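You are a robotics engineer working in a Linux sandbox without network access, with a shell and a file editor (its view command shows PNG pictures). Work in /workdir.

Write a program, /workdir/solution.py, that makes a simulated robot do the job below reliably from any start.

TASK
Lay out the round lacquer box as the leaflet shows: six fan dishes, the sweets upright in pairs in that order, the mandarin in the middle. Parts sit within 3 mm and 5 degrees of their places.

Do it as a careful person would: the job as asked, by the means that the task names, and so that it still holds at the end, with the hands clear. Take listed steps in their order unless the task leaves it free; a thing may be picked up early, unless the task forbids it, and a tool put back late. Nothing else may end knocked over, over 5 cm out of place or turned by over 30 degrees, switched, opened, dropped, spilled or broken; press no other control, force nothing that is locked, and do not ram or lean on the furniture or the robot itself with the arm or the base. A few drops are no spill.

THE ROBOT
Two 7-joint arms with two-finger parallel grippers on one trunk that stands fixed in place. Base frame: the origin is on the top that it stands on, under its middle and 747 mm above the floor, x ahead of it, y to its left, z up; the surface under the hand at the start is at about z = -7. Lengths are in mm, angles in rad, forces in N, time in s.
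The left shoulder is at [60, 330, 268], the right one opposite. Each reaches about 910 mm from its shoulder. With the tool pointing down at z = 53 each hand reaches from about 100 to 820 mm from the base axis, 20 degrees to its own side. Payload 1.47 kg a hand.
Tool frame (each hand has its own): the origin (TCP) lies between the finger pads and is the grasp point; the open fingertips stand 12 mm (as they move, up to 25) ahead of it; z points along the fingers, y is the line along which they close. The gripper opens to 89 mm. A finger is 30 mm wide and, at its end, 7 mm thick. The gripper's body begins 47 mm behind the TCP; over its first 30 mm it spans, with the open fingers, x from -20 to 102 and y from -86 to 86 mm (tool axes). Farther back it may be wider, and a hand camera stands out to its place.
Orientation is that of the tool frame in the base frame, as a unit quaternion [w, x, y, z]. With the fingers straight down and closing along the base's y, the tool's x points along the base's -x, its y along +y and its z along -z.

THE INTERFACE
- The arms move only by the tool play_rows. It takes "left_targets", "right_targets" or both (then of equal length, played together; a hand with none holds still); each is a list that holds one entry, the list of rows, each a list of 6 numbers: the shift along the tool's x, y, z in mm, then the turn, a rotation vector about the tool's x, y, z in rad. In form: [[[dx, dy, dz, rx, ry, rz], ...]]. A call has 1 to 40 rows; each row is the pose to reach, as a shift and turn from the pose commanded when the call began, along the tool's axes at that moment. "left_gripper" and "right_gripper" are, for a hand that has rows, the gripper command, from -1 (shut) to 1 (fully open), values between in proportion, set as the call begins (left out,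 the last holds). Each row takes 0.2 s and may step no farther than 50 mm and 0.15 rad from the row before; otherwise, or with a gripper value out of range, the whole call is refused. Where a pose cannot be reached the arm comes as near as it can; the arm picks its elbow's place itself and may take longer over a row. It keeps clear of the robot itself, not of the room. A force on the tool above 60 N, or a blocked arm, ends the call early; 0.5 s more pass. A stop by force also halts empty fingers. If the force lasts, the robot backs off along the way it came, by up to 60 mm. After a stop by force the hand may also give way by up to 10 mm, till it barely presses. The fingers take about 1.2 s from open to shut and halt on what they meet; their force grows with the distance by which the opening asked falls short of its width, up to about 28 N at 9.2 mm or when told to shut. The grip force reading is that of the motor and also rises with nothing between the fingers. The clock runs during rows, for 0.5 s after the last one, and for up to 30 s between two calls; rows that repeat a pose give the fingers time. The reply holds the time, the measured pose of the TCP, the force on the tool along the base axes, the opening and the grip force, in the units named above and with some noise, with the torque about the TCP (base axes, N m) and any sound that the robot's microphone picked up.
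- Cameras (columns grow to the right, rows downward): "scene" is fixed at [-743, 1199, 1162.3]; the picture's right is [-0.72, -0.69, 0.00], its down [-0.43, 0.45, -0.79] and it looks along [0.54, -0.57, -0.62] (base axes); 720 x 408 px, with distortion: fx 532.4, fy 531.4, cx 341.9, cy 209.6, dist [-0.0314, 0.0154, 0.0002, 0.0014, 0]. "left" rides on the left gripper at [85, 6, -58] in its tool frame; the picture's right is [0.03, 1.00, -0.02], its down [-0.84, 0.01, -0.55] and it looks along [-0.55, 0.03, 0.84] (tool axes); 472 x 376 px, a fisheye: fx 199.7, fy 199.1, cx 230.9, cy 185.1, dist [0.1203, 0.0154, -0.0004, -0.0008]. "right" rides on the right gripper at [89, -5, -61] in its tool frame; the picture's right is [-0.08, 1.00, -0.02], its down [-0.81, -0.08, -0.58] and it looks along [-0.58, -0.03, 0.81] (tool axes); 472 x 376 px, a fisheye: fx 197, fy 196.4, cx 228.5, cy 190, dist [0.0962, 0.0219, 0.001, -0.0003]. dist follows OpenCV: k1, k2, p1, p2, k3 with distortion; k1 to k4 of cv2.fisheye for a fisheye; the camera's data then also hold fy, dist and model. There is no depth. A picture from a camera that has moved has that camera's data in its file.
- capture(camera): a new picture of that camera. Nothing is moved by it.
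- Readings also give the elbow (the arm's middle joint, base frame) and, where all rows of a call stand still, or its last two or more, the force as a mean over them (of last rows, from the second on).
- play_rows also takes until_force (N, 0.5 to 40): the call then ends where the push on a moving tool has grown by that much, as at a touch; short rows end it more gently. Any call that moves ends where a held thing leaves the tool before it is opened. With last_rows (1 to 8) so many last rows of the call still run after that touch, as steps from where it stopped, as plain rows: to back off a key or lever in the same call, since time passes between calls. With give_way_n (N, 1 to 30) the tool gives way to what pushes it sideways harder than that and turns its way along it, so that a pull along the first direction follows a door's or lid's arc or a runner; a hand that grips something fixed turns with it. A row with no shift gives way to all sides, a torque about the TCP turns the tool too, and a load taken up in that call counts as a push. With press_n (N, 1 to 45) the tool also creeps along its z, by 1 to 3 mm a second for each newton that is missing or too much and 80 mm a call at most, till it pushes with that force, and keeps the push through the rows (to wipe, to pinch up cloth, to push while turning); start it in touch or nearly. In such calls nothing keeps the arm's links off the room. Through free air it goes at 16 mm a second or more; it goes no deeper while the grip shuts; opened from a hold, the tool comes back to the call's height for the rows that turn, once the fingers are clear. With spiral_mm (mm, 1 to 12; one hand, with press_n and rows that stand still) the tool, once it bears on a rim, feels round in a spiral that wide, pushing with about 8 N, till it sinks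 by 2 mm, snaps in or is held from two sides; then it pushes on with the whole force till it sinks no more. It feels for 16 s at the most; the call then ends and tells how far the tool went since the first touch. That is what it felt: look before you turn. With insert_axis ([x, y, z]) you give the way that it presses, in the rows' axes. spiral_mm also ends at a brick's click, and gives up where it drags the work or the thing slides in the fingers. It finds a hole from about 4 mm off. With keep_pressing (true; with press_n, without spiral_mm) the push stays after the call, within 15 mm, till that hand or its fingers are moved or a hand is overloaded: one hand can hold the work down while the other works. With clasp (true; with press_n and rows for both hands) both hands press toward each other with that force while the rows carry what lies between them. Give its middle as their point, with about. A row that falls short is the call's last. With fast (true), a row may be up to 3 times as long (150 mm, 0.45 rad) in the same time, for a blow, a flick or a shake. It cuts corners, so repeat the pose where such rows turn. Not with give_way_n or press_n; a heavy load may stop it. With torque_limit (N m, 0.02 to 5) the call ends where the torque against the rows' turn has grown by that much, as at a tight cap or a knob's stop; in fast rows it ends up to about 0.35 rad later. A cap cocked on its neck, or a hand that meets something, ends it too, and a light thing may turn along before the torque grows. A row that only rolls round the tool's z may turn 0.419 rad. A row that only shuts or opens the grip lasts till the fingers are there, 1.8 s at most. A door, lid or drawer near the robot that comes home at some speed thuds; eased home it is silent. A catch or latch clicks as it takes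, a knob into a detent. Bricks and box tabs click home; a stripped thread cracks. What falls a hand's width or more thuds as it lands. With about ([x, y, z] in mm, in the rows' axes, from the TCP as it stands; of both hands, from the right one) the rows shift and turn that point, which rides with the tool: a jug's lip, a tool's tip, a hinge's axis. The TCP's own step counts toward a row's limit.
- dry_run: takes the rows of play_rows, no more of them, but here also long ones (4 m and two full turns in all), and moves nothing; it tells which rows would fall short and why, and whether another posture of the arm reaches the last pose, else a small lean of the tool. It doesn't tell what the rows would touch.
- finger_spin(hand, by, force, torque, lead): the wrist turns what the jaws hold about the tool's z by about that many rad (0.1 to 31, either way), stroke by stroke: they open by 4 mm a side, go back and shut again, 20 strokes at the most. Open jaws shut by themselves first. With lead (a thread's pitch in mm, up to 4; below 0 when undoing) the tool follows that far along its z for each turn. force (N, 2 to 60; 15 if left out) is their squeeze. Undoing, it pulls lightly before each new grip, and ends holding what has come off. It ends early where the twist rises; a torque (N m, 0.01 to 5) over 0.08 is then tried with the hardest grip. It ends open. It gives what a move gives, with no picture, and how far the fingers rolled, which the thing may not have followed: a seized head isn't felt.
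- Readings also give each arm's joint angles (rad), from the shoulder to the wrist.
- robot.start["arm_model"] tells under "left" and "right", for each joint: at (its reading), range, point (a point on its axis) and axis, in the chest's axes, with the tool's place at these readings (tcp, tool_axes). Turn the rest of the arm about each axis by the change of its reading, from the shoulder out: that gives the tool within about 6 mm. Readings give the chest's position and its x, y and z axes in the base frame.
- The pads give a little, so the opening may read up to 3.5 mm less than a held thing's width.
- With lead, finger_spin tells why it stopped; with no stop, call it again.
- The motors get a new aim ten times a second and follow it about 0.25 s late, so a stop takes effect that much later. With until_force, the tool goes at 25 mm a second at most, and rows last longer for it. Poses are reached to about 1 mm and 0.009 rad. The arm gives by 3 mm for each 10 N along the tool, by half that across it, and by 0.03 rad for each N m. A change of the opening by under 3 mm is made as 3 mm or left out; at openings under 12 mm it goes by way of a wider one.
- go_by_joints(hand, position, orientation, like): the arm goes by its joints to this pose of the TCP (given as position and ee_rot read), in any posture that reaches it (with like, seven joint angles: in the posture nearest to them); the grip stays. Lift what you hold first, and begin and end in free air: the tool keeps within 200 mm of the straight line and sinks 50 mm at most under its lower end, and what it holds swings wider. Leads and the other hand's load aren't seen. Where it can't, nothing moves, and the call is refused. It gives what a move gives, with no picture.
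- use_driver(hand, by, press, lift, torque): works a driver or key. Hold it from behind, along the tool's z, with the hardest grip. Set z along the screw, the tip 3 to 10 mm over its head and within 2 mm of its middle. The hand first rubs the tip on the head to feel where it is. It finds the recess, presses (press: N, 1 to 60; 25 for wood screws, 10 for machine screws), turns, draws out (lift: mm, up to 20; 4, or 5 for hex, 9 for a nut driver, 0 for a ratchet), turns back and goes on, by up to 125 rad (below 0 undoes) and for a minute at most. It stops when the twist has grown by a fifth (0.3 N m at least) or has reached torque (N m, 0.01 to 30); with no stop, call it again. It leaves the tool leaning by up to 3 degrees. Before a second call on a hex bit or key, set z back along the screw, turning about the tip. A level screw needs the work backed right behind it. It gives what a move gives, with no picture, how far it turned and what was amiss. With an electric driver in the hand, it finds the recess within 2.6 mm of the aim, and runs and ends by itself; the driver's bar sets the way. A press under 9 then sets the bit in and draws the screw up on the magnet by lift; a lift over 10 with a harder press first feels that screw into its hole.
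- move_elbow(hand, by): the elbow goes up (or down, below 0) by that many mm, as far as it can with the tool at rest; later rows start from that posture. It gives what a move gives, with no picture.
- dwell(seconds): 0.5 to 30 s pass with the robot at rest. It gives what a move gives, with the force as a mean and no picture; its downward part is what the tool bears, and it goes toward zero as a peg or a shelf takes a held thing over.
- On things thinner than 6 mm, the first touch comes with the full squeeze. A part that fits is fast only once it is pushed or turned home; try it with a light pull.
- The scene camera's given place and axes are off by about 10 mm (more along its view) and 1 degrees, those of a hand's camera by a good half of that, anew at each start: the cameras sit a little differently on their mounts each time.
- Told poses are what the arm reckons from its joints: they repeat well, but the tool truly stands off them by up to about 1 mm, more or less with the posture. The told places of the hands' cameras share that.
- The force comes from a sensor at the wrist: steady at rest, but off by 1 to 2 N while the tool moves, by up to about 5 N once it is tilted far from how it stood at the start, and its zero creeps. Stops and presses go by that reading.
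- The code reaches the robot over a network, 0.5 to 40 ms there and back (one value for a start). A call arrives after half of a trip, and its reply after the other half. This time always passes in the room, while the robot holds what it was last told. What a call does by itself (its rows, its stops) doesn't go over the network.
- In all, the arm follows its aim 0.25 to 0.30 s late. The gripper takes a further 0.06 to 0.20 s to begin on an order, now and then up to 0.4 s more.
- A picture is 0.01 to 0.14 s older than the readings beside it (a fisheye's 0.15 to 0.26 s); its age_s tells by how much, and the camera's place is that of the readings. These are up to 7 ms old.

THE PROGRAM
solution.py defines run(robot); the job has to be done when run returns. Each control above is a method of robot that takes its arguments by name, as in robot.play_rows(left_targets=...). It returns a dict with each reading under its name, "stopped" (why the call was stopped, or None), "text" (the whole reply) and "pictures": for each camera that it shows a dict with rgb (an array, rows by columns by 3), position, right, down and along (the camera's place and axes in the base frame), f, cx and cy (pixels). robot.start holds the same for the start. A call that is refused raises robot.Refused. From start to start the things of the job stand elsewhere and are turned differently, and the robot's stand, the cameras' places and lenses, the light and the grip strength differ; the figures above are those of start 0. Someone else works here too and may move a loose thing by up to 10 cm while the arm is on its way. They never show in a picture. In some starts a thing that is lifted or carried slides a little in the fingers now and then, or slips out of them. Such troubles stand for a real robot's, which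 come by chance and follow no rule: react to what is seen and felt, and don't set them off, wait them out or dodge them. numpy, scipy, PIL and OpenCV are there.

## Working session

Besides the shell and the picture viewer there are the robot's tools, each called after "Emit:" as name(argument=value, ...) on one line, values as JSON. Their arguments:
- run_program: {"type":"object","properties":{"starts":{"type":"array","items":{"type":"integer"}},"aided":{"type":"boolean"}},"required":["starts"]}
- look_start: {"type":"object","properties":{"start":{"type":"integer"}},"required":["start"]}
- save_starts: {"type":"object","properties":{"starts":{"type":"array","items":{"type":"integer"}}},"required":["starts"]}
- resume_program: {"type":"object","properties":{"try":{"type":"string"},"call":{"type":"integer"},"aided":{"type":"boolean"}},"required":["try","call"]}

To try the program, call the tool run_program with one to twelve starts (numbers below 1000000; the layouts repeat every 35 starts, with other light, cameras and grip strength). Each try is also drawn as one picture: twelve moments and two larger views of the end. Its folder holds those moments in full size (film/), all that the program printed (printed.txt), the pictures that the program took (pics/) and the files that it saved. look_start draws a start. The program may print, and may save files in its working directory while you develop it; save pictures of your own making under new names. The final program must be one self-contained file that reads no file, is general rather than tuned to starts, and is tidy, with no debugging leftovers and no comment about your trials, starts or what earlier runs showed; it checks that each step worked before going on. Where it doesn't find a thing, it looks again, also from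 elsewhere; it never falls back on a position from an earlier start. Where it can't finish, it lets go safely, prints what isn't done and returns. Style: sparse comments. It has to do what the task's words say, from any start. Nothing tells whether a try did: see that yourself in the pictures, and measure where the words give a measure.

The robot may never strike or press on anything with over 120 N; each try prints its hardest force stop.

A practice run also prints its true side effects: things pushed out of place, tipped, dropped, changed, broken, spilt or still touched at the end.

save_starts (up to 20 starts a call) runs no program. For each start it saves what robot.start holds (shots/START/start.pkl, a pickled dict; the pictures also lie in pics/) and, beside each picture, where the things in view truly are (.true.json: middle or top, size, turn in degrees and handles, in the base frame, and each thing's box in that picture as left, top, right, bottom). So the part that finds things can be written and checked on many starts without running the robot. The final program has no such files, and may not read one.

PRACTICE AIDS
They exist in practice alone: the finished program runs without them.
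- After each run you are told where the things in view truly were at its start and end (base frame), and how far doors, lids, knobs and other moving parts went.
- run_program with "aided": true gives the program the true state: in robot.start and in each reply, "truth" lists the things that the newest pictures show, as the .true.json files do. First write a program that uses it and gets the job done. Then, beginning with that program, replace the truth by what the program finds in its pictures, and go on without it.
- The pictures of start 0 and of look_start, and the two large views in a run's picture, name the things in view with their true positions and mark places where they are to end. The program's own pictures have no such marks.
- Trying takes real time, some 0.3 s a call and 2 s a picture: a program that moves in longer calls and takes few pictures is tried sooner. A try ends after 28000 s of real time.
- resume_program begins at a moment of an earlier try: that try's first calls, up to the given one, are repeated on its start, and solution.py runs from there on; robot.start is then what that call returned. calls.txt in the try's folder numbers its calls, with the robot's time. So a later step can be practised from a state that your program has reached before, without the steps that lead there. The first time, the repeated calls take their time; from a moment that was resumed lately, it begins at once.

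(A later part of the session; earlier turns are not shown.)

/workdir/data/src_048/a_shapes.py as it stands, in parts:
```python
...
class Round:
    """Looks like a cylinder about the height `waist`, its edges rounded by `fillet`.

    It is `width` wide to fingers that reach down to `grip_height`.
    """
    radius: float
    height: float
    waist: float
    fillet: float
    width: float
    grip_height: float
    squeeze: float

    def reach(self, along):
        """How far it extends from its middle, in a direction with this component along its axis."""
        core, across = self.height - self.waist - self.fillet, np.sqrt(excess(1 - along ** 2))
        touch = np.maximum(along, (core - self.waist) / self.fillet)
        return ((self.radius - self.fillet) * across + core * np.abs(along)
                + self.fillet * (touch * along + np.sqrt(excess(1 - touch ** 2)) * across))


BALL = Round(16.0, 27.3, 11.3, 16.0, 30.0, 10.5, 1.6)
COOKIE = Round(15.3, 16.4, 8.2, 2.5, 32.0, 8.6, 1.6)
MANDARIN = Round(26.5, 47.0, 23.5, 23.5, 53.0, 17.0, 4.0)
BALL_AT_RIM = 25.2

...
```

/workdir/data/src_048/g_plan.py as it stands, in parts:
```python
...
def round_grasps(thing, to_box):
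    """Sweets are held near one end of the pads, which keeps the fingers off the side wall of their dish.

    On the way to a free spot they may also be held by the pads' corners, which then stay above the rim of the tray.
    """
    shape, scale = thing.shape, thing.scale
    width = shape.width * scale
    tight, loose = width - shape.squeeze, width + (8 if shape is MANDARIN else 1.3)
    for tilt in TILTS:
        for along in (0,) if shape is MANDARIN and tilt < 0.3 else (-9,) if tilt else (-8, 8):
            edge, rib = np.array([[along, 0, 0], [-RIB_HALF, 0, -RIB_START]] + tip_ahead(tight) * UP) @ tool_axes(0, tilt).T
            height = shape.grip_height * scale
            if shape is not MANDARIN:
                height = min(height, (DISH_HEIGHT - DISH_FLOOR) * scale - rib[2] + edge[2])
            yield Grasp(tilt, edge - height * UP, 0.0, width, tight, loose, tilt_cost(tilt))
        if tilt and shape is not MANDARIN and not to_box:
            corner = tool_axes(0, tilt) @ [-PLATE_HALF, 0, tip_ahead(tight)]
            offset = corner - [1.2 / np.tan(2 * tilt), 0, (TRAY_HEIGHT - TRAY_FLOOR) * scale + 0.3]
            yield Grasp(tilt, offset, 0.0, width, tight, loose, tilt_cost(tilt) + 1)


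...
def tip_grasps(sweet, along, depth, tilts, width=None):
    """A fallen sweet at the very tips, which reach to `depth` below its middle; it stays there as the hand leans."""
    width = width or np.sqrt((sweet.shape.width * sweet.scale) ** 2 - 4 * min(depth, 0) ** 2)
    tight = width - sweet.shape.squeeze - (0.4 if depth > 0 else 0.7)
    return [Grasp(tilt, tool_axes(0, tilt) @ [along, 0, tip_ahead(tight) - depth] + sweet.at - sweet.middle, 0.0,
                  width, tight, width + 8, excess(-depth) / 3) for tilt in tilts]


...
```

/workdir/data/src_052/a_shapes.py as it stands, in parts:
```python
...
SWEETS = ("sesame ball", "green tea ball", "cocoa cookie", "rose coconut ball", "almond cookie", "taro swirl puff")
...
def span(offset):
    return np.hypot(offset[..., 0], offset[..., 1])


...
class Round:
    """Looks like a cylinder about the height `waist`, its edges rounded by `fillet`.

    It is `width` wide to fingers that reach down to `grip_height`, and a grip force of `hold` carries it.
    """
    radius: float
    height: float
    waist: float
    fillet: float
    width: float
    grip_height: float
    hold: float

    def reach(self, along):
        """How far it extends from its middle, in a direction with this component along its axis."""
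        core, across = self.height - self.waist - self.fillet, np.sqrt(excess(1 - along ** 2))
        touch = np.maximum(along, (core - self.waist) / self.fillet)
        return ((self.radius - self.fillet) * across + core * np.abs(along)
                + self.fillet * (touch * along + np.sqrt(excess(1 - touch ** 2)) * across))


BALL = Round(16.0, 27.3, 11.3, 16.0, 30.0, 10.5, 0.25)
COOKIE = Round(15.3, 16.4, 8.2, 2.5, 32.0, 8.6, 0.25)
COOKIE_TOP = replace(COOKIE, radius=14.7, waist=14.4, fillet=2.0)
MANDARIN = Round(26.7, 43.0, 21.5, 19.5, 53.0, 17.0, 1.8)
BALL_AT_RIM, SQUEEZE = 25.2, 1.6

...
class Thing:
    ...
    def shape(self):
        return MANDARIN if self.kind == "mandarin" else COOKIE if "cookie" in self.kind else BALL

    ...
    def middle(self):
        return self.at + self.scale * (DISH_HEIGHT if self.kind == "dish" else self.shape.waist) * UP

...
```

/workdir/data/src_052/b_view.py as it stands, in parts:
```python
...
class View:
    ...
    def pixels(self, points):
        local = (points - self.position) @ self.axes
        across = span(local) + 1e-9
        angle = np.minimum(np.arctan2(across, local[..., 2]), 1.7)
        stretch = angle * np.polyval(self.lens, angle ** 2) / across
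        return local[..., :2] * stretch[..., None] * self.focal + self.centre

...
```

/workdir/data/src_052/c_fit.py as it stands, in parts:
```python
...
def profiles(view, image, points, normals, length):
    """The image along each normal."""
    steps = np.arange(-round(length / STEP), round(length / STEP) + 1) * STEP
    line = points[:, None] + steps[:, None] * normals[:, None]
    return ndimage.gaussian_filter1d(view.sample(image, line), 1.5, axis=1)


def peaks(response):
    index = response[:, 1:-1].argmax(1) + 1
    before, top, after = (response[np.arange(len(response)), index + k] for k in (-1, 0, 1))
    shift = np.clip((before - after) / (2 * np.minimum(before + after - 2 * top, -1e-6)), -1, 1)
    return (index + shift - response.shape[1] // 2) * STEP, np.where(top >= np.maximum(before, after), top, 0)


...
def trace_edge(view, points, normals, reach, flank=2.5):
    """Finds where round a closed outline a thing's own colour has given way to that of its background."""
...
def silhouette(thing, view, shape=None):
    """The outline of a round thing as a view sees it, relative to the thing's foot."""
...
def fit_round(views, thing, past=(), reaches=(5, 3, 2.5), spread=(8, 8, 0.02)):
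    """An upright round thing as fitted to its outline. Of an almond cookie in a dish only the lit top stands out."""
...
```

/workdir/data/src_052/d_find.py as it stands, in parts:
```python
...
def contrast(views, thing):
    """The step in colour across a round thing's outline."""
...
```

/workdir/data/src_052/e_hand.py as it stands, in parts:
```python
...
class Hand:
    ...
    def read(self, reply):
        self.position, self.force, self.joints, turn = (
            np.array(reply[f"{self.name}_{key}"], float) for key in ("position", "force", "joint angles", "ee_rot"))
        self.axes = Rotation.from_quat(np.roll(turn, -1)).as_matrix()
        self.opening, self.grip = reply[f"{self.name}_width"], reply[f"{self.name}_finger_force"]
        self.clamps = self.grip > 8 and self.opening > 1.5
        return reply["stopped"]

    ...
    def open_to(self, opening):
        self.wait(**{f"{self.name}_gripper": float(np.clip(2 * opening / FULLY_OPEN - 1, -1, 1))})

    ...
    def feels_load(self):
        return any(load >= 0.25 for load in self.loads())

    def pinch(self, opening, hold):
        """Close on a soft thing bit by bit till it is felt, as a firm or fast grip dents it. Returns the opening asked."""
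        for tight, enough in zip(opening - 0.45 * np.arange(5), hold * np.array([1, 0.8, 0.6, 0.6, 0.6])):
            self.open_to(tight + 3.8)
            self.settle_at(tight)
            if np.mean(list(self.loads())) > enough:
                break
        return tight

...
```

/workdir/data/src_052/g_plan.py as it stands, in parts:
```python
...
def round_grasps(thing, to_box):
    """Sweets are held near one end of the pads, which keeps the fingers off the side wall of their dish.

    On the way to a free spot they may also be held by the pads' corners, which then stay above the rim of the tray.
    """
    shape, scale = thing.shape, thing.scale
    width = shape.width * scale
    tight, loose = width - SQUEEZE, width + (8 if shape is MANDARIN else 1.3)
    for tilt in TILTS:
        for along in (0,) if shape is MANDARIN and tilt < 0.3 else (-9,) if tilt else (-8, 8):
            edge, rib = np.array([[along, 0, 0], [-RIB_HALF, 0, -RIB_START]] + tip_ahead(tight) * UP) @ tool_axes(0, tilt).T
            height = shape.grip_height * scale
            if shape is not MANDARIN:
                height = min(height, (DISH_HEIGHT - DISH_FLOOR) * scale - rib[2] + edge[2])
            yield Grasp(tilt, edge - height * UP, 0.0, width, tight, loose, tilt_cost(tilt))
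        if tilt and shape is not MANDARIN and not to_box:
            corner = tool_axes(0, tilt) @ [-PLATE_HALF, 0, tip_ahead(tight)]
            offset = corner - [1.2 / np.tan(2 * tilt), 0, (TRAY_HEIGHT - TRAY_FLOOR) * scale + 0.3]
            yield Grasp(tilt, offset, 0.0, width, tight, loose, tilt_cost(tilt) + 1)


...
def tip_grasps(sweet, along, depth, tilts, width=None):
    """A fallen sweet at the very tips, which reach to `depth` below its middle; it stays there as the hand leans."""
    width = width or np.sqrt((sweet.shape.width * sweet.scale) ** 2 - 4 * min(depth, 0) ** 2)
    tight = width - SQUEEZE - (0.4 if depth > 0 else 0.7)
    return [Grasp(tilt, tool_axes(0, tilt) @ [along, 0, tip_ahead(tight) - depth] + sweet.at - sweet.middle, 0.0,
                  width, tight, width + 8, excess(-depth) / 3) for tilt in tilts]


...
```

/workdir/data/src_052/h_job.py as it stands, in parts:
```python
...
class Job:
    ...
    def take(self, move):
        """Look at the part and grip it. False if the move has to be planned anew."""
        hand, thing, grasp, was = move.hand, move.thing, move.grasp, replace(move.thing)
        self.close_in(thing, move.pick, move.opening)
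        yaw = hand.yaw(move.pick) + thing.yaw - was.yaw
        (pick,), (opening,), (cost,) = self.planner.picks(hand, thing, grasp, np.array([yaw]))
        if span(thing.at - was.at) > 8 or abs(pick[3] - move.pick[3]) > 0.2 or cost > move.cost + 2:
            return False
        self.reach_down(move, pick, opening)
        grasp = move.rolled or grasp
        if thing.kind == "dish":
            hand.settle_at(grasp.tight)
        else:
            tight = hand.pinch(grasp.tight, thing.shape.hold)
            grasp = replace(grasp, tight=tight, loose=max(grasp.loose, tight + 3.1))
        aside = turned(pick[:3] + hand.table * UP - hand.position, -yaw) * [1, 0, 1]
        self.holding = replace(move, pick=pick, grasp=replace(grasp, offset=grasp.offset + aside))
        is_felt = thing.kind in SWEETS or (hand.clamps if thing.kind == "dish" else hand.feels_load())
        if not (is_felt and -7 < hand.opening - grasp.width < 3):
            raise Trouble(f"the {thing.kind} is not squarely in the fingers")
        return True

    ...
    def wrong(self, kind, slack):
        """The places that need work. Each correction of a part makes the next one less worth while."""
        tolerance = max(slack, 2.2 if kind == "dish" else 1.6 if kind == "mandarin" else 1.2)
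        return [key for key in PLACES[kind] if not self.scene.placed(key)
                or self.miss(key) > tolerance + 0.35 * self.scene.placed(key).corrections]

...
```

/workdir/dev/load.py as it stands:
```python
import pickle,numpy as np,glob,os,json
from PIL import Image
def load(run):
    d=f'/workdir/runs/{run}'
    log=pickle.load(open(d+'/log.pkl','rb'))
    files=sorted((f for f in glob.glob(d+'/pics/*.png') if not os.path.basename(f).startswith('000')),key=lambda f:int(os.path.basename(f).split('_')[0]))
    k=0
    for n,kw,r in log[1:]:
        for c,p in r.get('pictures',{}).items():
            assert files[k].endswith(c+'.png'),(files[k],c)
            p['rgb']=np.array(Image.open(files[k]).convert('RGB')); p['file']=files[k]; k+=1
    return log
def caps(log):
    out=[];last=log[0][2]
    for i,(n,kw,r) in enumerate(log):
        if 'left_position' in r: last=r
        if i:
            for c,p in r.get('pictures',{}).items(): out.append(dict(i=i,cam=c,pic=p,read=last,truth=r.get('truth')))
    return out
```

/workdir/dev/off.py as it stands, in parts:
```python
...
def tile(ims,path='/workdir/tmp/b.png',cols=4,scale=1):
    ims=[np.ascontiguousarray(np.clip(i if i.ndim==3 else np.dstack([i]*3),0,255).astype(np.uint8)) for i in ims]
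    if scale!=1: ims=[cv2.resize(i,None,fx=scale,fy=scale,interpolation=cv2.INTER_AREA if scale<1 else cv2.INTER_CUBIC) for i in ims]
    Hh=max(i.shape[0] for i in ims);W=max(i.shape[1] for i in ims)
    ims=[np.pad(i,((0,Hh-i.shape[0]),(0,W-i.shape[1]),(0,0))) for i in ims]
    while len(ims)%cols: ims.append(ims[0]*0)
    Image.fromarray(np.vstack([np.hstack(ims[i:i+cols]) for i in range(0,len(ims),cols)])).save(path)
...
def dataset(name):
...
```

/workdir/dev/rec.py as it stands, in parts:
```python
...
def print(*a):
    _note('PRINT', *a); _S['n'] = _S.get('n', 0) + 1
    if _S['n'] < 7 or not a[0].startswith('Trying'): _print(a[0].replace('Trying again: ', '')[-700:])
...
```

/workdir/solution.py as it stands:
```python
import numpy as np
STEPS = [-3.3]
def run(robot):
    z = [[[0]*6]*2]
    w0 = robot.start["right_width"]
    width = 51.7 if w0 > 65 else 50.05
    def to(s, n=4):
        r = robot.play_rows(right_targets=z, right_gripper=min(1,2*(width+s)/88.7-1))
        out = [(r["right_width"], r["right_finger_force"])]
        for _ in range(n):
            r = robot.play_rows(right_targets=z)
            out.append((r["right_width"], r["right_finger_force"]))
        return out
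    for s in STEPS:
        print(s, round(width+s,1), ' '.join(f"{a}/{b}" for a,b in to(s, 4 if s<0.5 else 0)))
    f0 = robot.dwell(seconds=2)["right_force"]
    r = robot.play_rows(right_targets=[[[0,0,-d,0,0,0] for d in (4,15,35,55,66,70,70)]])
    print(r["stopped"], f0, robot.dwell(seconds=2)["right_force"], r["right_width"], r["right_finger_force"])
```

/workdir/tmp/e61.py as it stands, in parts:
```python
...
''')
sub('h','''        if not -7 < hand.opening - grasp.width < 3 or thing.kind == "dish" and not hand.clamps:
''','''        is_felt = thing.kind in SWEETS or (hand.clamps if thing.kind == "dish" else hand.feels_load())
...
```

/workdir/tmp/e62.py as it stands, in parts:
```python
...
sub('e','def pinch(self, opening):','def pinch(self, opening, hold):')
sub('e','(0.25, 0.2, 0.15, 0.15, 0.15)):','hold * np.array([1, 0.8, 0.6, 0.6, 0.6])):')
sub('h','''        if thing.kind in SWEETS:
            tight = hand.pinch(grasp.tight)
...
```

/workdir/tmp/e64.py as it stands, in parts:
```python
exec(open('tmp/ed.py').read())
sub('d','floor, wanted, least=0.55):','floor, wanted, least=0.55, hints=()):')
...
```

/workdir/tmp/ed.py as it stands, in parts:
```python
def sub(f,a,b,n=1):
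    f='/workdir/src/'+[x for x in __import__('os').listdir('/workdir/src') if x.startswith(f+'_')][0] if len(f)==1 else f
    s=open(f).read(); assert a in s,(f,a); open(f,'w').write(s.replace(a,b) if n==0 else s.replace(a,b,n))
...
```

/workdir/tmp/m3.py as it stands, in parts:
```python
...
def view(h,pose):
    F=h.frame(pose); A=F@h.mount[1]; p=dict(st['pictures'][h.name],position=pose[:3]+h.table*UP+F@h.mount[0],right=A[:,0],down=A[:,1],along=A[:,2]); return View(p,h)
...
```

```bash
cd /workdir && grep -hE "MISS manda.*E\[" runs/*/notes.txt | wc -l; grep -E "MISS manda.*E\[" runs/0[3-5]*/notes.txt | cut -c6-120 | head -30; cat tmp/x_mand.py; grep -n "def _err" -B8 -A10 dev/rec.py | cut -c1-200
```

```text
0

def _tipit(self, fruit, in_box, angle):
    """Lay the mandarin over on purpose."""
    P, S = self.planner, self.scene
    places = [replace(fruit, at=S.box.at + [8, 5, BOX_FLOOR * fruit.scale], place=None)] if in_box else P.spare_places(fruit, [S.box])
    places = [replace(p, at=p.at + 5 * UP) for p in places]
    real, moves = fruit.up, []
    for up in [-real] if fruit.tipped else [np.sin(angle) * unit(a) + np.cos(angle) * UP for a in np.arange(6) * 1.05]:
        fruit.up = up; moves += P.rolls(fruit, places)
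    fruit.place = None
    self.make(moves)
def _lay(self):
    for hand in self.hands:
        hand.follow([at_height(hand.pose, HIGH), hand.rest])
    any(self.succeeds(self.prepare, k) for k in range(3)); S = self.scene
    wrong = self.wrong; self.wrong = lambda kind, slack: wrong(kind, slack) if kind == 'mandarin' else []
    def fruit():
        for k in range(4):
            if S.unseen(['mandarin']): self.succeeds(self.search, 'mandarin', k)
        return next(t for t in S.things if t.kind == 'mandarin')
    for in_box, times in ((True, 1),):
        for _ in range(times):
            self.succeeds(_tipit, self, fruit(), in_box, 1.4)
            _print('tipped', f'{np.degrees(np.arccos(fruit().up[2])):.0f}', len(_REC.log))
        self.fill('mandarin'); _print('filled', self.miss(()), len(_REC.log))
Job.lay_out = _lay
20-def _note(*a): _NOTES.append(f'{len(_REC.log)-1}/p{_REC.pics} ' + ' '.join(f'{x:.2f}' if isinstance(x, float) else str(x) for x in a))
21-def _true(kind, at, hand, now=False):
22-    T = next((r['truth'] for n, k, r in _REC.log[::-1] if (now or n == 'capture') and r.get('truth')), [])
23-    T = [t for t in T if kind.split()[0] in t['name'] and 'centre' in t]
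24-    if not T: return None
25-    t = min(T, key=lambda t: span(np.array(t['centre']) - at)); p = np.r_[t['centre'][:2], t['foot_top_z'][0] - hand.table]; y = np.radians(t['yaw'])
26-    if kind == 'dish': y += np.pi / 2; p = p + 2.85 * t['size'][0] / 106.4 * unit(y)
27-    return p, y, t['tilt']
28:def _err(th, hand):
29-    kind = getattr(th, 'kind', 'lacquer'); t = _true(kind, th.at, hand)
30-    if t is None or kind != 'lacquer' and span(t[0] - th.at) > 25: return ''
31-    y = f' {np.degrees(wrapped(th.yaw - t[1], SIXTH if kind == "lacquer" else 2 * np.pi)):.1f}deg' if kind in ('dish', 'lacquer') else ''
32-    return f'E{th.at - t[0]}{y}' + (f' TILT{t[2]}' if t[2] else '')
33-def _wrap(owner, name, after):
34-    f = owner[name] if isinstance(owner, dict) else getattr(owner, name)
35-    def g(*a, **k):
36-        r = f(*a, **k); after(r, *a, **k); return r
37-    owner.__setitem__(name, g) if isinstance(owner, dict) else setattr(owner, name, g)
38-_S = {}
```

```bash
cd /workdir && sed -n 1,75p src/c_fit.py; sed -n 160,200p src/c_fit.py; sed -n 95,125p src/f_scene.py
```

```text
STEP = 0.25
GOLD, BROWN, CREAM, DARK = np.array([[0.0, 1.0, -0.6], [-0.3, 1.0, -1.0], [0.8, 0.7, -0.9], [-0.2, -0.2, 0.0]])
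DIVIDER_RADII = np.linspace(58, 106, 10)


def profiles(view, image, points, normals, length):
    """The image along each normal."""
    steps = np.arange(-round(length / STEP), round(length / STEP) + 1) * STEP
    line = points[:, None] + steps[:, None] * normals[:, None]
    return ndimage.gaussian_filter1d(view.sample(image, line), 1.5, axis=1)


def peaks(response):
    index = response[:, 1:-1].argmax(1) + 1
    before, top, after = (response[np.arange(len(response)), index + k] for k in (-1, 0, 1))
    shift = np.clip((before - after) / (2 * np.minimum(before + after - 2 * top, -1e-6)), -1, 1)
    return (index + shift - response.shape[1] // 2) * STEP, np.where(top >= np.maximum(before, after), top, 0)


def line_tracer(tints, flank=3.0):
    """Finds where a thin line crosses each normal that is stronger in its tint than both its sides."""
    def trace(view, points, normals, reach):
        colours = profiles(view, view.rgb, points, normals, reach + flank)
        level, k = (colours * np.reshape(tints, (-1, 1, 3))).sum(2), round(flank / STEP)
        left, middle, right = level[:, :-2 * k], level[:, k:-k], level[:, 2 * k:]
        shift, strength = peaks(middle - (left + right) / 4 - np.maximum(left, right) / 2)
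        return shift, True, strength > 3
    return trace


def trace_edge(view, points, normals, reach, flank=2.5):
    """Finds where round a closed outline a thing's own colour has given way to that of its background."""
    colours = profiles(view, view.plain_chroma, points, normals, reach + flank)
    seen = view.sees(points + np.linspace(-1, 1, 5)[:, None, None] * (reach + flank) * normals).all(0)
    k, weights = round(flank / STEP), seen[:, None, None] + 1e-6
    colours, weights = (ndimage.gaussian_filter1d(a, 2, axis=0, mode="wrap") for a in (colours * weights, weights))
    colours = colours / weights * [1, 1, 0.2]
    colours -= colours[:, -k:].mean(1, keepdims=True)
    change = colours[:, :k].mean(1, keepdims=True)
    own = (colours * change).sum(2) / ((change ** 2).sum(2) + 1e-9)
    return np.clip((own - 0.35) / 0.3, -0.5, 0.5).sum(1) * STEP, seen, np.linalg.norm(change[:, 0], axis=1) > 0.03


def trace_shade(view, points, normals, reach):
    """Finds where round a closed outline the brightness falls off most steeply."""
    level = ndimage.gaussian_filter1d(profiles(view, view.chroma[..., 2], points, normals, reach), 2, axis=0, mode="wrap")
    shift, strength = peaks(-np.gradient(level, STEP, axis=1))
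    return shift, True, strength > 0.03


def fit_outline(views, outline, trace, start, spread, reaches, past=()):
    """Fit `outline(values, view)` to what `trace` finds across it, in ever narrower bands.

    Returns the values and the share of the points in view that agree with them.
    """
    values, spread = np.array(start, float), np.array(spread, float)
    for reach in reaches:
        marks, in_view = [], 0
        for view in views:
            points, normals, tangents = outline(values, view)
            shift, seen, found = trace(view, points, normals, reach)
            seen = seen & view.sees(points, past)
            planes = normalised(np.cross(points + shift[:, None] * normals - view.position, tangents))
            marks.append((seen & found, planes[seen & found] @ view.axes))
            in_view += seen.sum()

        def misses(trial):
            parts = []
            for view, (used, planes) in zip(views, marks):
                rays = normalised(outline(trial, view)[0][used] - view.position) @ view.axes
                parts.append(view.focal[0] * (rays * planes).sum(1))
            return np.concatenate(parts + [0.5 * (trial - start) / spread])

        result = optimize.least_squares(misses, values, loss="cauchy", f_scale=0.25 * reach, x_scale=spread,
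                                        ftol=1e-5, max_nfev=25)
        points, normals, tangents = posed_lines(RIM_POINTS, RIM_NORMALS, trial.at, trial.yaw, dish.scale)
        return trial.tip(points), normals, tangents

    start, spread = np.array([[*dish.at[:2], dish.yaw, dish.at[2], *dish.up[:2]], [8, 8, 0.15, 8, 0.2, 0.2]])[:, :6 if fallen else 3]
    values, share = fit_outline(views, outline, line_tracer(CREAM), start, spread, reaches, past)
    return posed(values), share


def silhouette(thing, view, shape=None):
    """The outline of a round thing as a view sees it, relative to the thing's foot."""
    shape = shape or thing.shape
    towards = view.position - thing.at - thing.scale * shape.waist * UP
    lean = thing.scale * shape.radius / np.linalg.norm(towards)
    across = normalised(np.cross(towards, view.axes[:, 1]))
    ring = CIRCLE[:, :2] @ [across, normalised(np.cross(towards, across))]
    normals = np.sqrt(1 - lean ** 2) * ring + lean * normalised(towards)
    points = shape.fillet * normals + (shape.radius - shape.fillet) * normalised(normals * [1, 1, 0])
    points[:, 2] += shape.waist + (shape.height - shape.waist - shape.fillet) * np.sign(normals[:, 2])
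    return thing.scale * points, normals, np.cross(towards, normals)


def fit_round(views, thing, past=(), reaches=(5, 3, 2.5), spread=(8, 8, 0.02)):
    """An upright round thing as fitted to its outline. Of an almond cookie in a dish only the lit top stands out."""
    by_top = thing.kind == "almond cookie" and thing.at[2] > (BOX_FLOOR + 0.5) * thing.scale
    shapes = {view: silhouette(thing, view, COOKIE_TOP if by_top else None) for view in views}

    def outline(values, view):
        points, normals, tangents = shapes[view]
        return values[:3] + points + values[3] * normals, normals, tangents

    trace = trace_shade if by_top else trace_edge
    values, share = fit_outline(views, outline, trace, np.r_[thing.at, 0], np.r_[spread, 0.3], reaches, past)
    return replace(thing, at=values[:3]), share


def all_axes(step):
    return np.array([np.sin(lean) * unit(turn) + np.cos(lean) * UP for lean in np.linspace(0.01, np.pi, round(np.pi / step) + 1)
                     for turn in np.linspace(0, 2 * np.pi, 1 + round(2 * np.pi * np.sin(lean) / step), endpoint=False)])


def fit_fallen(views, thing, past, axes):
            self.move_box(box)
        return self.track_box(views)

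    def track(self, views, thing):
        """Fit a part anew; False if it is not about where it was. Sightings of one that has stood still are averaged."""
        past = self.bodies(thing.at, thing, 130)
        if thing.tipped:
            return True
        if thing.kind == "dish":
            fitted, share = fit_dish(views, thing, past, (3, 2) if thing.place else (8, 5, 3, 2.5))
            found = share > 0.65
        else:
            fitted, share = fit_round(views, thing, past)
            enough, least = (0.48, MANDARIN_CONTRAST) if thing.shape is MANDARIN else (0.58, SWEET_CONTRAST)
            found = share > enough and contrast(views, fitted) > least and colour_misfit(views, fitted, self.white) < 6
            if found and thing.shape is MANDARIN and np.linalg.norm(views[0].position - fitted.middle) < 210:
                found = not lie_of_mandarin(views, fitted).tipped
        if found:
            thing.sightings = 1 + thing.sightings * (thing.place is not None and span(fitted.at - thing.at) < 2.5)
            weight = 1 / min(thing.sightings, 4)
            thing.at, thing.yaw = thing.at + weight * (fitted.at - thing.at), thing.yaw + weight * (fitted.yaw - thing.yaw)
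        return found

    def unsettle(self):
        for thing in self.things:
            thing.sightings = 0

    def in_rolling_range(self, points):
        """Whether a sweet can have got to these places; what stood there from the first is something else."""
        distance = np.minimum(span(points - self.box.at) - BOX_RADIUS, self.tray_gap(points))
        return (distance < 220) & (self.first_room.gap(points * [1, 1, 0]) > 0)
```

```bash
cd /workdir && ls runs/050_start200 runs/052_start212; grep -c "E\[" runs/049_*/notes.txt runs/050_*/notes.txt runs/051_*/notes.txt; grep -hE "track manda.*E\[|CONFIRM manda.*true \(" runs/*/notes.txt | head; sed -n 1,19p dev/rec.py | cut -c1-220; tail -22 dev/rec.py | cut -c1-220
```

```text
runs/050_start200:
calls.txt
data.pkl
film
film.png
log.pkl
notes.txt
pics
printed.txt
solution.py

runs/052_start212:
calls.txt
data.pkl
film
film.png
log.pkl
notes.txt
pics
printed.txt
solution.py
runs/049_start212/notes.txt:28
runs/049_start216/notes.txt:18
runs/049_start244/notes.txt:24
runs/050_start200/notes.txt:47
runs/050_start216/notes.txt:63
runs/051_start200/notes.txt:175
runs/051_start216/notes.txt:92


# ---- development recorder (not part of the final program) ----
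import pickle as _pickle, traceback as _tb, time as _time
np.set_printoptions(precision=1, suppress=True, linewidth=200)
_NOTES = []
class _Rec:
    def __init__(s, robot):
        s._r = robot; s.start = robot.start; s.Refused = robot.Refused; s.log = [('start', {}, robot.start)]; s.pics = 0; s.real = 0
    def __getattr__(s, name):
        f = getattr(s._r, name)
        def call(**k):
            t = _time.time()
            try: r = f(**k)
            except s._r.Refused as e:
                s.log.append((name, k, {'refused': str(e)})); raise
            s.real += _time.time() - t
            s.pics += len(r.get('pictures', {})); s.log.append((name, k, r)); return r
        return call
    return ' '.join(out)
_print = print
def print(*a):
    _note('PRINT', *a); _S['n'] = _S.get('n', 0) + 1
    if _S['n'] < 7 or not a[0].startswith('Trying'): _print(a[0].replace('Trying again: ', '')[-700:])
_run = run
def run(robot):
    global _REC
    _REC = rec = _Rec(robot); t = _time.time(); _NOTES.clear(); _S.clear(); [v.clear() for v in _D.values()]
    try: _run(rec)
    except Exception:
        print(_tb.format_exc()[-900:])
    finally:
        try: _print(_score())
        except Exception: _print(_tb.format_exc()[-300:])
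        _print(f'calls {len(rec.log)} pics {rec.pics} real {_time.time() - t:.0f} s, robot {rec.real:.0f} s')
        if type(robot).__name__ != 'Replay':
            for n, k, r in rec.log[1:]:
                for p in r.get('pictures', {}).values(): p['rgb'] = None
            _D['hands'] = {h.name: {k: getattr(h, k) for k in ('name', 'mount', 'mount_error', 'table', 'wood', 'base', 'side')} for h in _JOB[0].hands}
            _pickle.dump(_D, open('data.pkl', 'wb'))
            _pickle.dump(rec.log, open('log.pkl', 'wb')); open('notes.txt', 'w').write('\n'.join(_NOTES) + '\n')
```

```bash
cd /workdir && cat > tmp/gt.py <<'E'
import pickle,glob,collections
for f in ['runs/050_start200/log.pkl','runs/049_start212/log.pkl','runs/052_start212/log.pkl']:
    L=pickle.load(open(f,'rb')); c=collections.Counter(); out=[]
    for i,(n,k,r) in enumerate(L):
        T=r.get('truth') or []
        c[(n=='capture',len(T))]+=1
        for t in T:
            if 'manda' in t['name']: out.append((i,n,t['centre'],t['size']))
    print(f,dict(c)); print(len(out),out[:3],out[-3:])
E
python tmp/gt.py
```

```text
runs/050_start200/log.pkl {(False, 16): 1670, (True, 16): 191}
0 [] []
runs/049_start212/log.pkl {(False, 16): 456, (True, 16): 114}
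0 [] []
runs/052_start212/log.pkl {(False, 16): 805, (True, 16): 130}
0 [] []
```

```bash
cd /workdir && cat >> tmp/gm.py <<'E'
A=[];Y=[];X=[];B=[]
for run,k,h,pick,put,m in rows:
    if k: continue
    base=np.array([60,330 if h=='left' else -330]); yaw=np.arctan2(*(put[:2]-base)[::-1])+put[3]; y0=np.arctan2(*(pick[:2]-base)[::-1])+pick[3]
    c,s=np.cos(yaw),np.sin(yaw); A.append([-s,c,1]); Y.append(-s*m[0]+c*m[1]); X.append(c*m[0]+s*m[1]); B.append([c,s,1,np.cos(y0),np.sin(y0)])
for a,y in((A,Y),(B,X)):
    a=np.array(a); p=np.linalg.lstsq(a,y,rcond=None)[0]; print(p.round(2),np.std(y-a@p).round(2))
E
python tmp/gm.py; cat dev/off.py | head -60; grep -n "manda" runs/052_start219/notes.txt | tail -12 | cut -c1-140
```

```text
0 75 [ 0.51 -0.12  0.14  0.03  1.05  0.34] [0.91 1.04 0.24 0.16 0.81 0.56] [0.9 1.4 1.7 2.1 2.8]
1 68 [0.48 0.15 0.05 0.16 1.64 0.02] [1.47 1.6  0.1  0.37 1.2  0.93] [1.4 1.8 2.2 3.5 5.4]
[1.25 0.12 0.14] 0.59
[ 0.8   0.37  0.24 -0.17  0.16] 0.7
# offline harness: loads src modules and builds Views from logs
import sys,glob,pickle,types; sys.path.insert(0,'/workdir/dev')
from load import *
from PIL import Image
for _f in sorted(glob.glob('/workdir/src/*.py')): exec(compile(open(_f).read(),_f,'exec'),globals())
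np.set_printoptions(precision=2,suppress=True,linewidth=190)
def fakehand(start,name):
    q=start[name+'_ee_rot']; R=Rotation.from_quat([*q[1:],q[0]]).as_matrix(); p,A=camera_place(start['pictures'][name])
    return types.SimpleNamespace(name=name,mount=(R.T@(p-start[name+'_position']),R.T@A),mount_error=np.zeros(6),opening=88.7,base=np.array([60,330 if name=='left' else -330,0.]),wood=np.zeros(2),table=-5.0)
def views(run,cal=None):
    L=load(run); H={n:fakehand(L[0][2],n) for n in('left','right')}; V=[]
    if cal:
        for n in H: H[n].mount_error=np.array(cal.get(n,np.zeros(6)))
    for c in caps(L):
        if c['cam']=='scene': continue
        h=H[c['cam']]; h.opening=c['read'][c['cam']+'_width']; v=View(c['pic'],h); v.truth=c['truth']; v.i=c['i']; v.read=c['read']; V.append(v)
    return L,H,V
def tile(ims,path='/workdir/tmp/b.png',cols=4,scale=1):
    ims=[np.ascontiguousarray(np.clip(i if i.ndim==3 else np.dstack([i]*3),0,255).astype(np.uint8)) for i in ims]
    if scale!=1: ims=[cv2.resize(i,None,fx=scale,fy=scale,interpolation=cv2.INTER_AREA if scale<1 else cv2.INTER_CUBIC) for i in ims]
    Hh=max(i.shape[0] for i in ims);W=max(i.shape[1] for i in ims)
    ims=[np.pad(i,((0,Hh-i.shape[0]),(0,W-i.shape[1]),(0,0))) for i in ims]
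    while len(ims)%cols: ims.append(ims[0]*0)
    Image.fromarray(np.vstack([np.hstack(ims[i:i+cols]) for i in range(0,len(ims),cols)])).save(path)
def cal011(s):
    c=pickle.load(open('/workdir/tmp/cal.pkl','rb')); return {n:c[s,n][:6] for n in('left','right') if (s,n) in c}
def setup011(s):
    c=pickle.load(open('/workdir/tmp/cal2.pkl','rb')); L,H,V=views(f'011_start{s}',{n:c[s,n][:6] for n in('left','right') if (s,n) in c})
    x=c.get((s,'left'),c[s,'right']); B=Box(x[6:9],x[9],x[10])
    for n in H: H[n].wood=wood_chroma([v for v in V if v.hand.name==n],B)
    S=[v for n in H for v in [w for w in V if w.hand.name==n][:3]]
    return L,H,V,S,B
def truths(V,key):
    out=[]
    for v in V:
        for t in v.truth or []:
            if any(k in t['name'] for k in key) and 'centre' in t and not any(o['name']==t['name'] and np.hypot(*(np.array(o['centre'])-t['centre'])[:2])<5 for o in out): out.append(t)
    return out
def dish_truth(t):
    s=t['size'][0]/106.4; yaw=np.radians(t['yaw']+90); return Thing('dish',np.r_[t['centre'][:2],t['foot_top_z'][0]]+(DISH_MIDDLE-79.3)*s*unit(yaw),yaw)
def obj(d):
    if d is None: return None
    d=dict(d); return globals()[d.pop('cls')](**d)
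class LView(View):
    @cached_property
    def rgb(s): return s.raw.astype(np.float32)
def dataset(name):
    D=pickle.load(open(f'/workdir/data/{name}.pkl' if os.path.exists(f'/workdir/data/{name}.pkl') else f'/workdir/runs/{name}/data.pkl','rb')); L=load(name); H={n:types.SimpleNamespace(**h) for n,h in D['hands'].items()}; V=[]
    for v in D['views']:
        h=H[v['hand']]; h.opening=v['opening']; r=L[v['i']][2]; w=LView(r['pictures'][h.name],h); w.raw=r['pictures'][h.name]['rgb']; del w.rgb; w.truth=r.get('truth'); w.i=v['i']; V.append(w)
    for k in('hand','track','box','detect','guess','confirm'):
        for e in D.setdefault(k,[]):
            e['n']=e['v'][0]+1; e['v']=[V[i] for i in e['v']]
            for f in('was','now','box'):
                if f in e: e[f]=obj(e[f])
            for f in('past','things','held'):
                if f in e: e[f]=[obj(x) for x in e[f]]
        D[k]=[types.SimpleNamespace(**e) for e in D[k]]
    D['views']=V; D['log']=L; D['hands']=H
    return types.SimpleNamespace(**D)
15:89/p26  track manda True 1.00 1.58 0.58 
538:913/p121 PLAN manda right 0.45 [ 327.3 -539.2   38.7    5.8    0. ] () [361.9 -59.3  47.1   5.6   0. ] [  0.    0.  -38.7] 63.07
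539:917/p122  track manda True 1.00 0.81 1.52 
549:941/p124  track manda True 1.00 1.64 1.97 
550:941/p124  MISS manda () True [ 1.6 -0.7] 
551:942/p124 PLAN manda right 0.29 [364.7 -60.9  47.8   5.6   0. ] () [363.1 -60.2  47.8   5.6   0. ] [  0.    0.  -38.7] 63.07
553:946/p125  track manda True 1.00 1.65 1.90 
554:946/p125  MISS manda () True [ 1.6 -0.7] 
564:970/p127  track manda True 1.00 1.83 1.94 
565:970/p127  MISS manda () True [-0.8 -0.2] 
568:980/p130  track manda True 1.00 0.95 2.15 
569:980/p130  MISS manda () True [-1.1 -0.1] 
```

```bash
cd /workdir && cat > tmp/gv.py <<'E'
exec(open('/workdir/dev/off.py').read())
ims=[]
for name in sys.argv[1:]:
    D=dataset(name)
    es=[e for e in D.track if e.was.kind=='mandarin' and e.was.place==()]
    e=es[0]; v=e.v[-1]
    f,share=fit_round([v],e.was,e.past)
    pts,nor,tan=silhouette(f,v); pts=pts+f.at
    sh,seen,found=trace_edge(v,pts,nor,2.5)
    c=v.pixels(f.middle[None])[0] if hasattr(v,'pixels') else v.project(f.middle[None])[0]
    P=v.pixels if hasattr(v,'pixels') else v.project
    R=48;K=5; x0,y0=int(c[0])-R,int(c[1])-R
    im=cv2.resize(v.raw[y0:y0+2*R,x0:x0+2*R],None,fx=K,fy=K,interpolation=cv2.INTER_CUBIC).copy()
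    for p in P(pts+sh[:,None]*nor): cv2.circle(im,(int((p[0]-x0+.5)*K),int((p[1]-y0+.5)*K)),1,(0,255,0),-1)
    p=P(f.middle[None]+[[40,0,0]])[0]; cv2.circle(im,(int((p[0]-x0+.5)*K),int((p[1]-y0+.5)*K)),5,(0,0,255),-1)
    ims.append(im)
tile(ims,cols=3)
E
sed -n 1,88p src/b_view.py | grep -n "def \|chroma" ; python tmp/gv.py 052_start200 052_start210 052_start219
```

```text
1:def camera_place(picture):
6:def chroma_of(rgb):
15:    def __init__(self, picture, hand):
24:    def correct(self, error):
32:    def pixels(self, points):
39:    def sample(self, image, points):
45:    def sees(self, points, past=()):
54:    def steepness(self, points):
58:    def worth(self, at):
63:    def unhidden(self):
72:    def chroma(self):
73:        return chroma_of(self.rgb)
76:    def plain_chroma(self):
77:        """The chroma without light specks, such as seeds and sprinkles."""
78:        return chroma_of(cv2.morphologyEx(self.rgb, cv2.MORPH_OPEN, cv2.getStructuringElement(cv2.MORPH_ELLIPSE, (5, 5))))
80:    def colour(self, points):
81:        """The chroma at points, against that of the table's wood, which takes out the camera's cast."""
82:        return self.sample(self.chroma, points) - np.r_[self.hand.wood, 0].astype(np.float32)
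85:def best_views(views, at, count=2):
```

View /workdir/tmp/b.png

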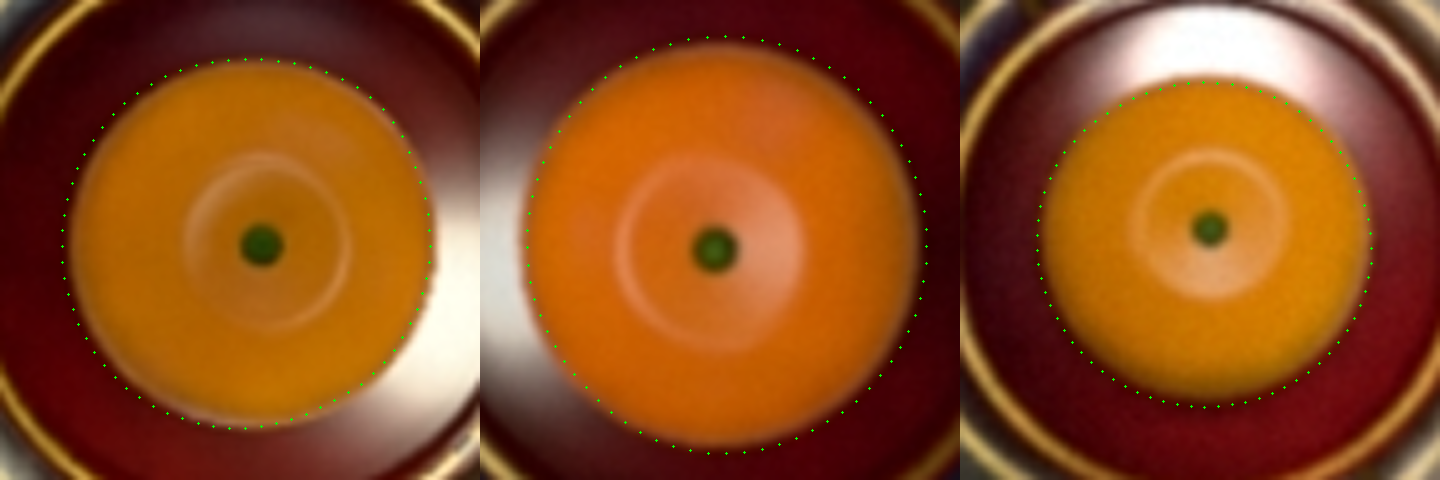

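```bash
cd /workdir && cat > tmp/gw.py <<'E'
exec(open('/workdir/dev/off.py').read())
import re
from multiprocessing import Pool
def trace_step(view, points, normals, reach):
    shift, strength = peaks(np.linalg.norm(np.gradient(profiles(view, view.rgb, points, normals, reach), STEP, axis=1), axis=2))
    return shift, True, strength > 5
def one(name):
    global trace_edge
    try: D=dataset(name)
    except Exception as ex: return []
    out=[]; old=trace_edge
    es=[e for e in D.track if e.was.kind=='mandarin' and e.was.place==()]
    for k,e in enumerate(es[:1]):
        box=[b for b in D.box if b.n<=e.n][-1].now
        trace_edge=old; f,s=fit_round(e.v,e.was,e.past)
        trace_edge=trace_step; g,t=fit_round(e.v,e.was,e.past); h,u=fit_round(e.v,replace(e.was,at=e.was.at+[3,-3,0]),e.past)
        out.append((name,*(f.at-box.at)[:2],s,*(g.at-box.at)[:2],t,span(h.at-g.at),contrast(e.v,g)))
    trace_edge=old
    return out
names=[r.split('/')[-2] for r in sorted(glob.glob('/workdir/runs/*/data.pkl')) if int(r.split('/')[-2][:3]) in (42,43,44,46,48,52)]
with Pool(4) as p: R=sum(p.map(one,names),[])
A=np.array([r[1:] for r in R]); print(len(A),A.mean(0),A.std(0),A.min(0),A.max(0),sep='\n')
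print(np.percentile(np.hypot(A[:,3],A[:,4]),[25,50,75,90,100]))
for r in R:
    if np.hypot(*r[4:6])>1.4 or r[6]<0.8: print(r[0],np.array(r[1:]))
E
nproc; time python tmp/gw.py
```

```text
2
70
[1.08 0.35 0.97 0.35 0.32 0.98 0.35 1.4 ]
[1.02 0.58 0.08 0.87 0.94 0.1  2.02 0.49]
[-1.08 -0.73  0.58 -3.33 -0.73  0.35  0.    0.04]
[ 6.35  2.28  1.    3.64  7.01  1.   12.52  2.62]
[0.48 0.79 1.14 1.47 7.9 ]
042_start84 [1.52 1.57 0.97 0.47 1.46 1.   0.01 1.99]
043_start121 [1.59 0.18 1.   1.75 0.25 1.   0.   1.29]
044_start148 [0.83 1.45 1.   0.04 1.47 1.   0.01 2.62]
046_start1006 [ 2.05 -0.11  1.    1.39 -0.25  1.    0.01  1.26]
046_start200 [2.4  0.91 0.67 1.65 0.73 0.79 0.01 1.33]
048_start213 [ 2.21  0.21  1.    1.41 -0.06  1.    0.01  1.44]
048_start214 [ 2.53 -0.62  1.    1.54 -0.73  1.    0.    2.29]
048_start244 [ 0.79  0.9   0.75  3.64  7.01  0.35 11.72  0.11]
052_start200 [2.75 0.1  0.94 1.63 0.16 0.99 0.   1.69]
052_start216 [ 6.35  2.28  0.58 -3.33  0.43  0.53 12.52  0.04]
real	0m48.353s
user	1m29.212s
sys	0m4.137s
```

```bash
cd /workdir && cat tmp/ed.py && cat > tmp/e1.py <<'E'
exec(open('tmp/ed.py').read())
sub('a',"`grip_height`, and a grip force of `hold` carries it.","`grip_height`, and they carry it when closed by `squeeze` more.")
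sub('a',"    hold: float\n","    squeeze: float\n")
sub('a',"30.0, 10.5, 0.25)","30.0, 10.5, 1.6)")
sub('a',"32.0, 8.6, 0.25)","32.0, 8.6, 1.6)")
sub('a',"53.0, 17.0, 1.8)","53.0, 17.0, 3.4)")
sub('a',"BALL_AT_RIM, SQUEEZE = 25.2, 1.6","BALL_AT_RIM = 25.2")
sub('g',"tight, loose = width - SQUEEZE,","tight, loose = width - shape.squeeze,")
sub('g',"tight = width - SQUEEZE - (0.4","tight = width - sweet.shape.squeeze - (0.4")
sub('e',"def pinch(self, opening, hold):","def pinch(self, opening, stroke):")
sub('e',"hold * np.array([1, 0.8, 0.6, 0.6, 0.6])):\n            self.open_to(tight + 3.8)","(0.25, 0.2, 0.15, 0.15, 0.15)):\n            self.open_to(tight + stroke)")
sub('h',"hand.pinch(grasp.tight, thing.shape.hold)","hand.pinch(grasp.tight, thing.shape.squeeze + 2.2)")
sub('h','''        is_felt = thing.kind in SWEETS or (hand.clamps if thing.kind == "dish" else hand.feels_load())
        if not (is_felt and -7 < hand.opening - grasp.width < 3):''','''        if not -7 < hand.opening - grasp.width < 3 or thing.kind == "dish" and not hand.clamps:''')
sub('c','''def fit_outline(views''','''def trace_step(view, points, normals, reach):
    """Finds where along each normal the colour changes most steeply, be it towards glare or shadow."""
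    colours = profiles(view, view.rgb, points, normals, reach)
    shift, strength = peaks(np.linalg.norm(np.gradient(colours, STEP, axis=1), axis=2))
    return shift, True, strength > 5


def fit_outline(views''')
sub('c',"trace = trace_shade if by_top else trace_edge","trace = trace_shade if by_top else trace_step if thing.place == () else trace_edge")
sub('h','''2.2 if kind == "dish" else 1.6 if kind == "mandarin" else 1.2)''','''2.2 if kind == "dish" else 1.9 if kind == "mandarin" else 1.2)''')
E
python tmp/e1.py; grep -n "SQUEEZE\|\.hold\b" src/*.py; sed -n 100,135p src/a_shapes.py; grep -n "pinch" dev/rec.py | cut -c1-200; cat runs/052_start222/printed.txt; cat tmp/k5.py
```

```text
def sub(f,a,b,n=1):
    f='/workdir/src/'+[x for x in __import__('os').listdir('/workdir/src') if x.startswith(f+'_')][0] if len(f)==1 else f
    s=open(f).read(); assert a in s,(f,a); open(f,'w').write(s.replace(a,b) if n==0 else s.replace(a,b,n))
def cut(f,a,b,new):
    f='/workdir/src/'+[x for x in __import__('os').listdir('/workdir/src') if x.startswith(f+'_')][0] if len(f)==1 else f
    s=open(f).read(); i=s.index(a); j=s.index(b,i+1) if b else len(s); open(f,'w').write(s[:i]+new+s[j:])

CIRCLE = unit(np.linspace(0, 2 * np.pi, 72, endpoint=False))


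@dataclass(frozen=True)
class Round:
    """Looks like a cylinder about the height `waist`, its edges rounded by `fillet`.

    It is `width` wide to fingers that reach down to `grip_height`, and they carry it when closed by `squeeze` more.
    """
    radius: float
    height: float
    waist: float
    fillet: float
    width: float
    grip_height: float
    squeeze: float

    def reach(self, along):
        """How far it extends from its middle, in a direction with this component along its axis."""
        core, across = self.height - self.waist - self.fillet, np.sqrt(excess(1 - along ** 2))
        touch = np.maximum(along, (core - self.waist) / self.fillet)
        return ((self.radius - self.fillet) * across + core * np.abs(along)
                + self.fillet * (touch * along + np.sqrt(excess(1 - touch ** 2)) * across))


BALL = Round(16.0, 27.3, 11.3, 16.0, 30.0, 10.5, 1.6)
COOKIE = Round(15.3, 16.4, 8.2, 2.5, 32.0, 8.6, 1.6)
COOKIE_TOP = replace(COOKIE, radius=14.7, waist=14.4, fillet=2.0)
MANDARIN = Round(26.7, 43.0, 21.5, 19.5, 53.0, 17.0, 3.4)
BALL_AT_RIM = 25.2


def dish_distance(points):
    """Signed level distance from a dish's outer faces, for unscaled points in its own frame."""
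    x, y = points[..., 0] + DISH_MIDDLE, np.abs(points[..., 1])
55:_wrap(Hand, 'pinch', lambda r, h, o, hold: _note(' PINCH', float(o - r), [x[2][h.name + '_finger_force'] for x in _REC.log[-6:]]))
d 1.2/2.0 0.8/0.6 0.3/0.8 0.6/2.3 0.2/2.3 1.2/1.7 s 1.3/2.0 0.6/1.9 g 1.0/1.1 1.3/1.1 c 0.4/1.1 0.2/1.6 r 0.8/2.0 1.3/3.2 a 0.6/1.6 0.5 t 1.1 1.2 m 1.2
calls 943 pics 132 real 1290 s, robot 1184 s
exec(open('/workdir/dev/off.py').read())
# final truth of all parts in the box frame (radial, tangential) and the program's estimate
np.set_printoptions(precision=1); A=[]; V=os.environ.get('V')
for name in runs(*sys.argv[1:]):
    f=f'/workdir/runs/{name}/data.pkl'; D=pickle.load(open(f if os.path.exists(f) else f'/workdir/data/{name}.pkl','rb')); L=pickle.load(open(f'/workdir/runs/{name}/log.pkl','rb'))
    e=[e for e in D['box'] if len(e['v'])==1][-1]; T=next(r['truth'] for n,k,r in L[D['views'][e['v'][0]]['i']::-1] if r.get('truth') and n=='capture')
    b=[t for t in T if 'lacquer' in t['name']][0]; E=obj(e['now']); B=Box(np.r_[b['centre'][:2],0],E.yaw+wrapped(np.radians(b['yaw']+90)-np.pi/2-E.yaw,SIXTH),b['size'][0]/240)
    sc=[float(x) for x in re.findall(r'mount.* s([\d.]+)',open(f'/workdir/runs/{name}/notes.txt').read())][2::3]
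    o=f'{name} ds%{(np.array(sc)/B.scale-1)*100}'; last={t['id']:t for t in D['track'] if len(t['v'])==1 and t['ok']}; rows=[]
    for t in last.values():
        x=obj(t['now']); Ex=obj(t['box'])
        if x.kind in SWEETS and x.place:
            c=[np.r_[u['centre'][:2],0] for u in T if u['name']==x.kind and span(np.array(u['centre'])-B.place(x.place).at)<10]
            if c:
                g=B.place(x.place); tr=turned(c[0]-g.at,-g.yaw)[:2]; h=Ex.place(x.place); es=turned(x.at-h.at,-h.yaw)[:2]; rows.append((*tr,*es,g.yaw,x.place[0]))
    if len(rows)<6: print(o); continue
    r=np.array(rows); d=r[:,2:4]-r[:,:2]; y=r[:,4]
    M=np.r_[np.c_[np.cos(y),np.sin(y),0*y,1+0*y],np.c_[-np.sin(y),np.cos(y),1+0*y,0*y]]; p=np.linalg.lstsq(M,d.T.ravel(),rcond=None)[0]
    print(o,'max true %.1f'%span(r[:,:2]).max(),'common(x,y,tang,rad)',p,'resid %.2f'%(d.T.ravel()-M@p).std()); A+=rows
A=np.array(A); print('true mean',A[:,:2].mean(0),'sd',A[:,:2].std(0),'est-true sd',(A[:,2:4]-A[:,:2]).std(0))
for c in range(5): a=A[A[:,5]==c]; print(SWEETS[c][:5],'true',a[:,:2].mean(0),'est',a[:,2:4].mean(0),end='; ')
```

```bash
cd /workdir && ./mk && python -c "import ast;ast.parse(open('solution.py').read())" && cp -r src data/src_060
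```

```text
2440 solution.py
```

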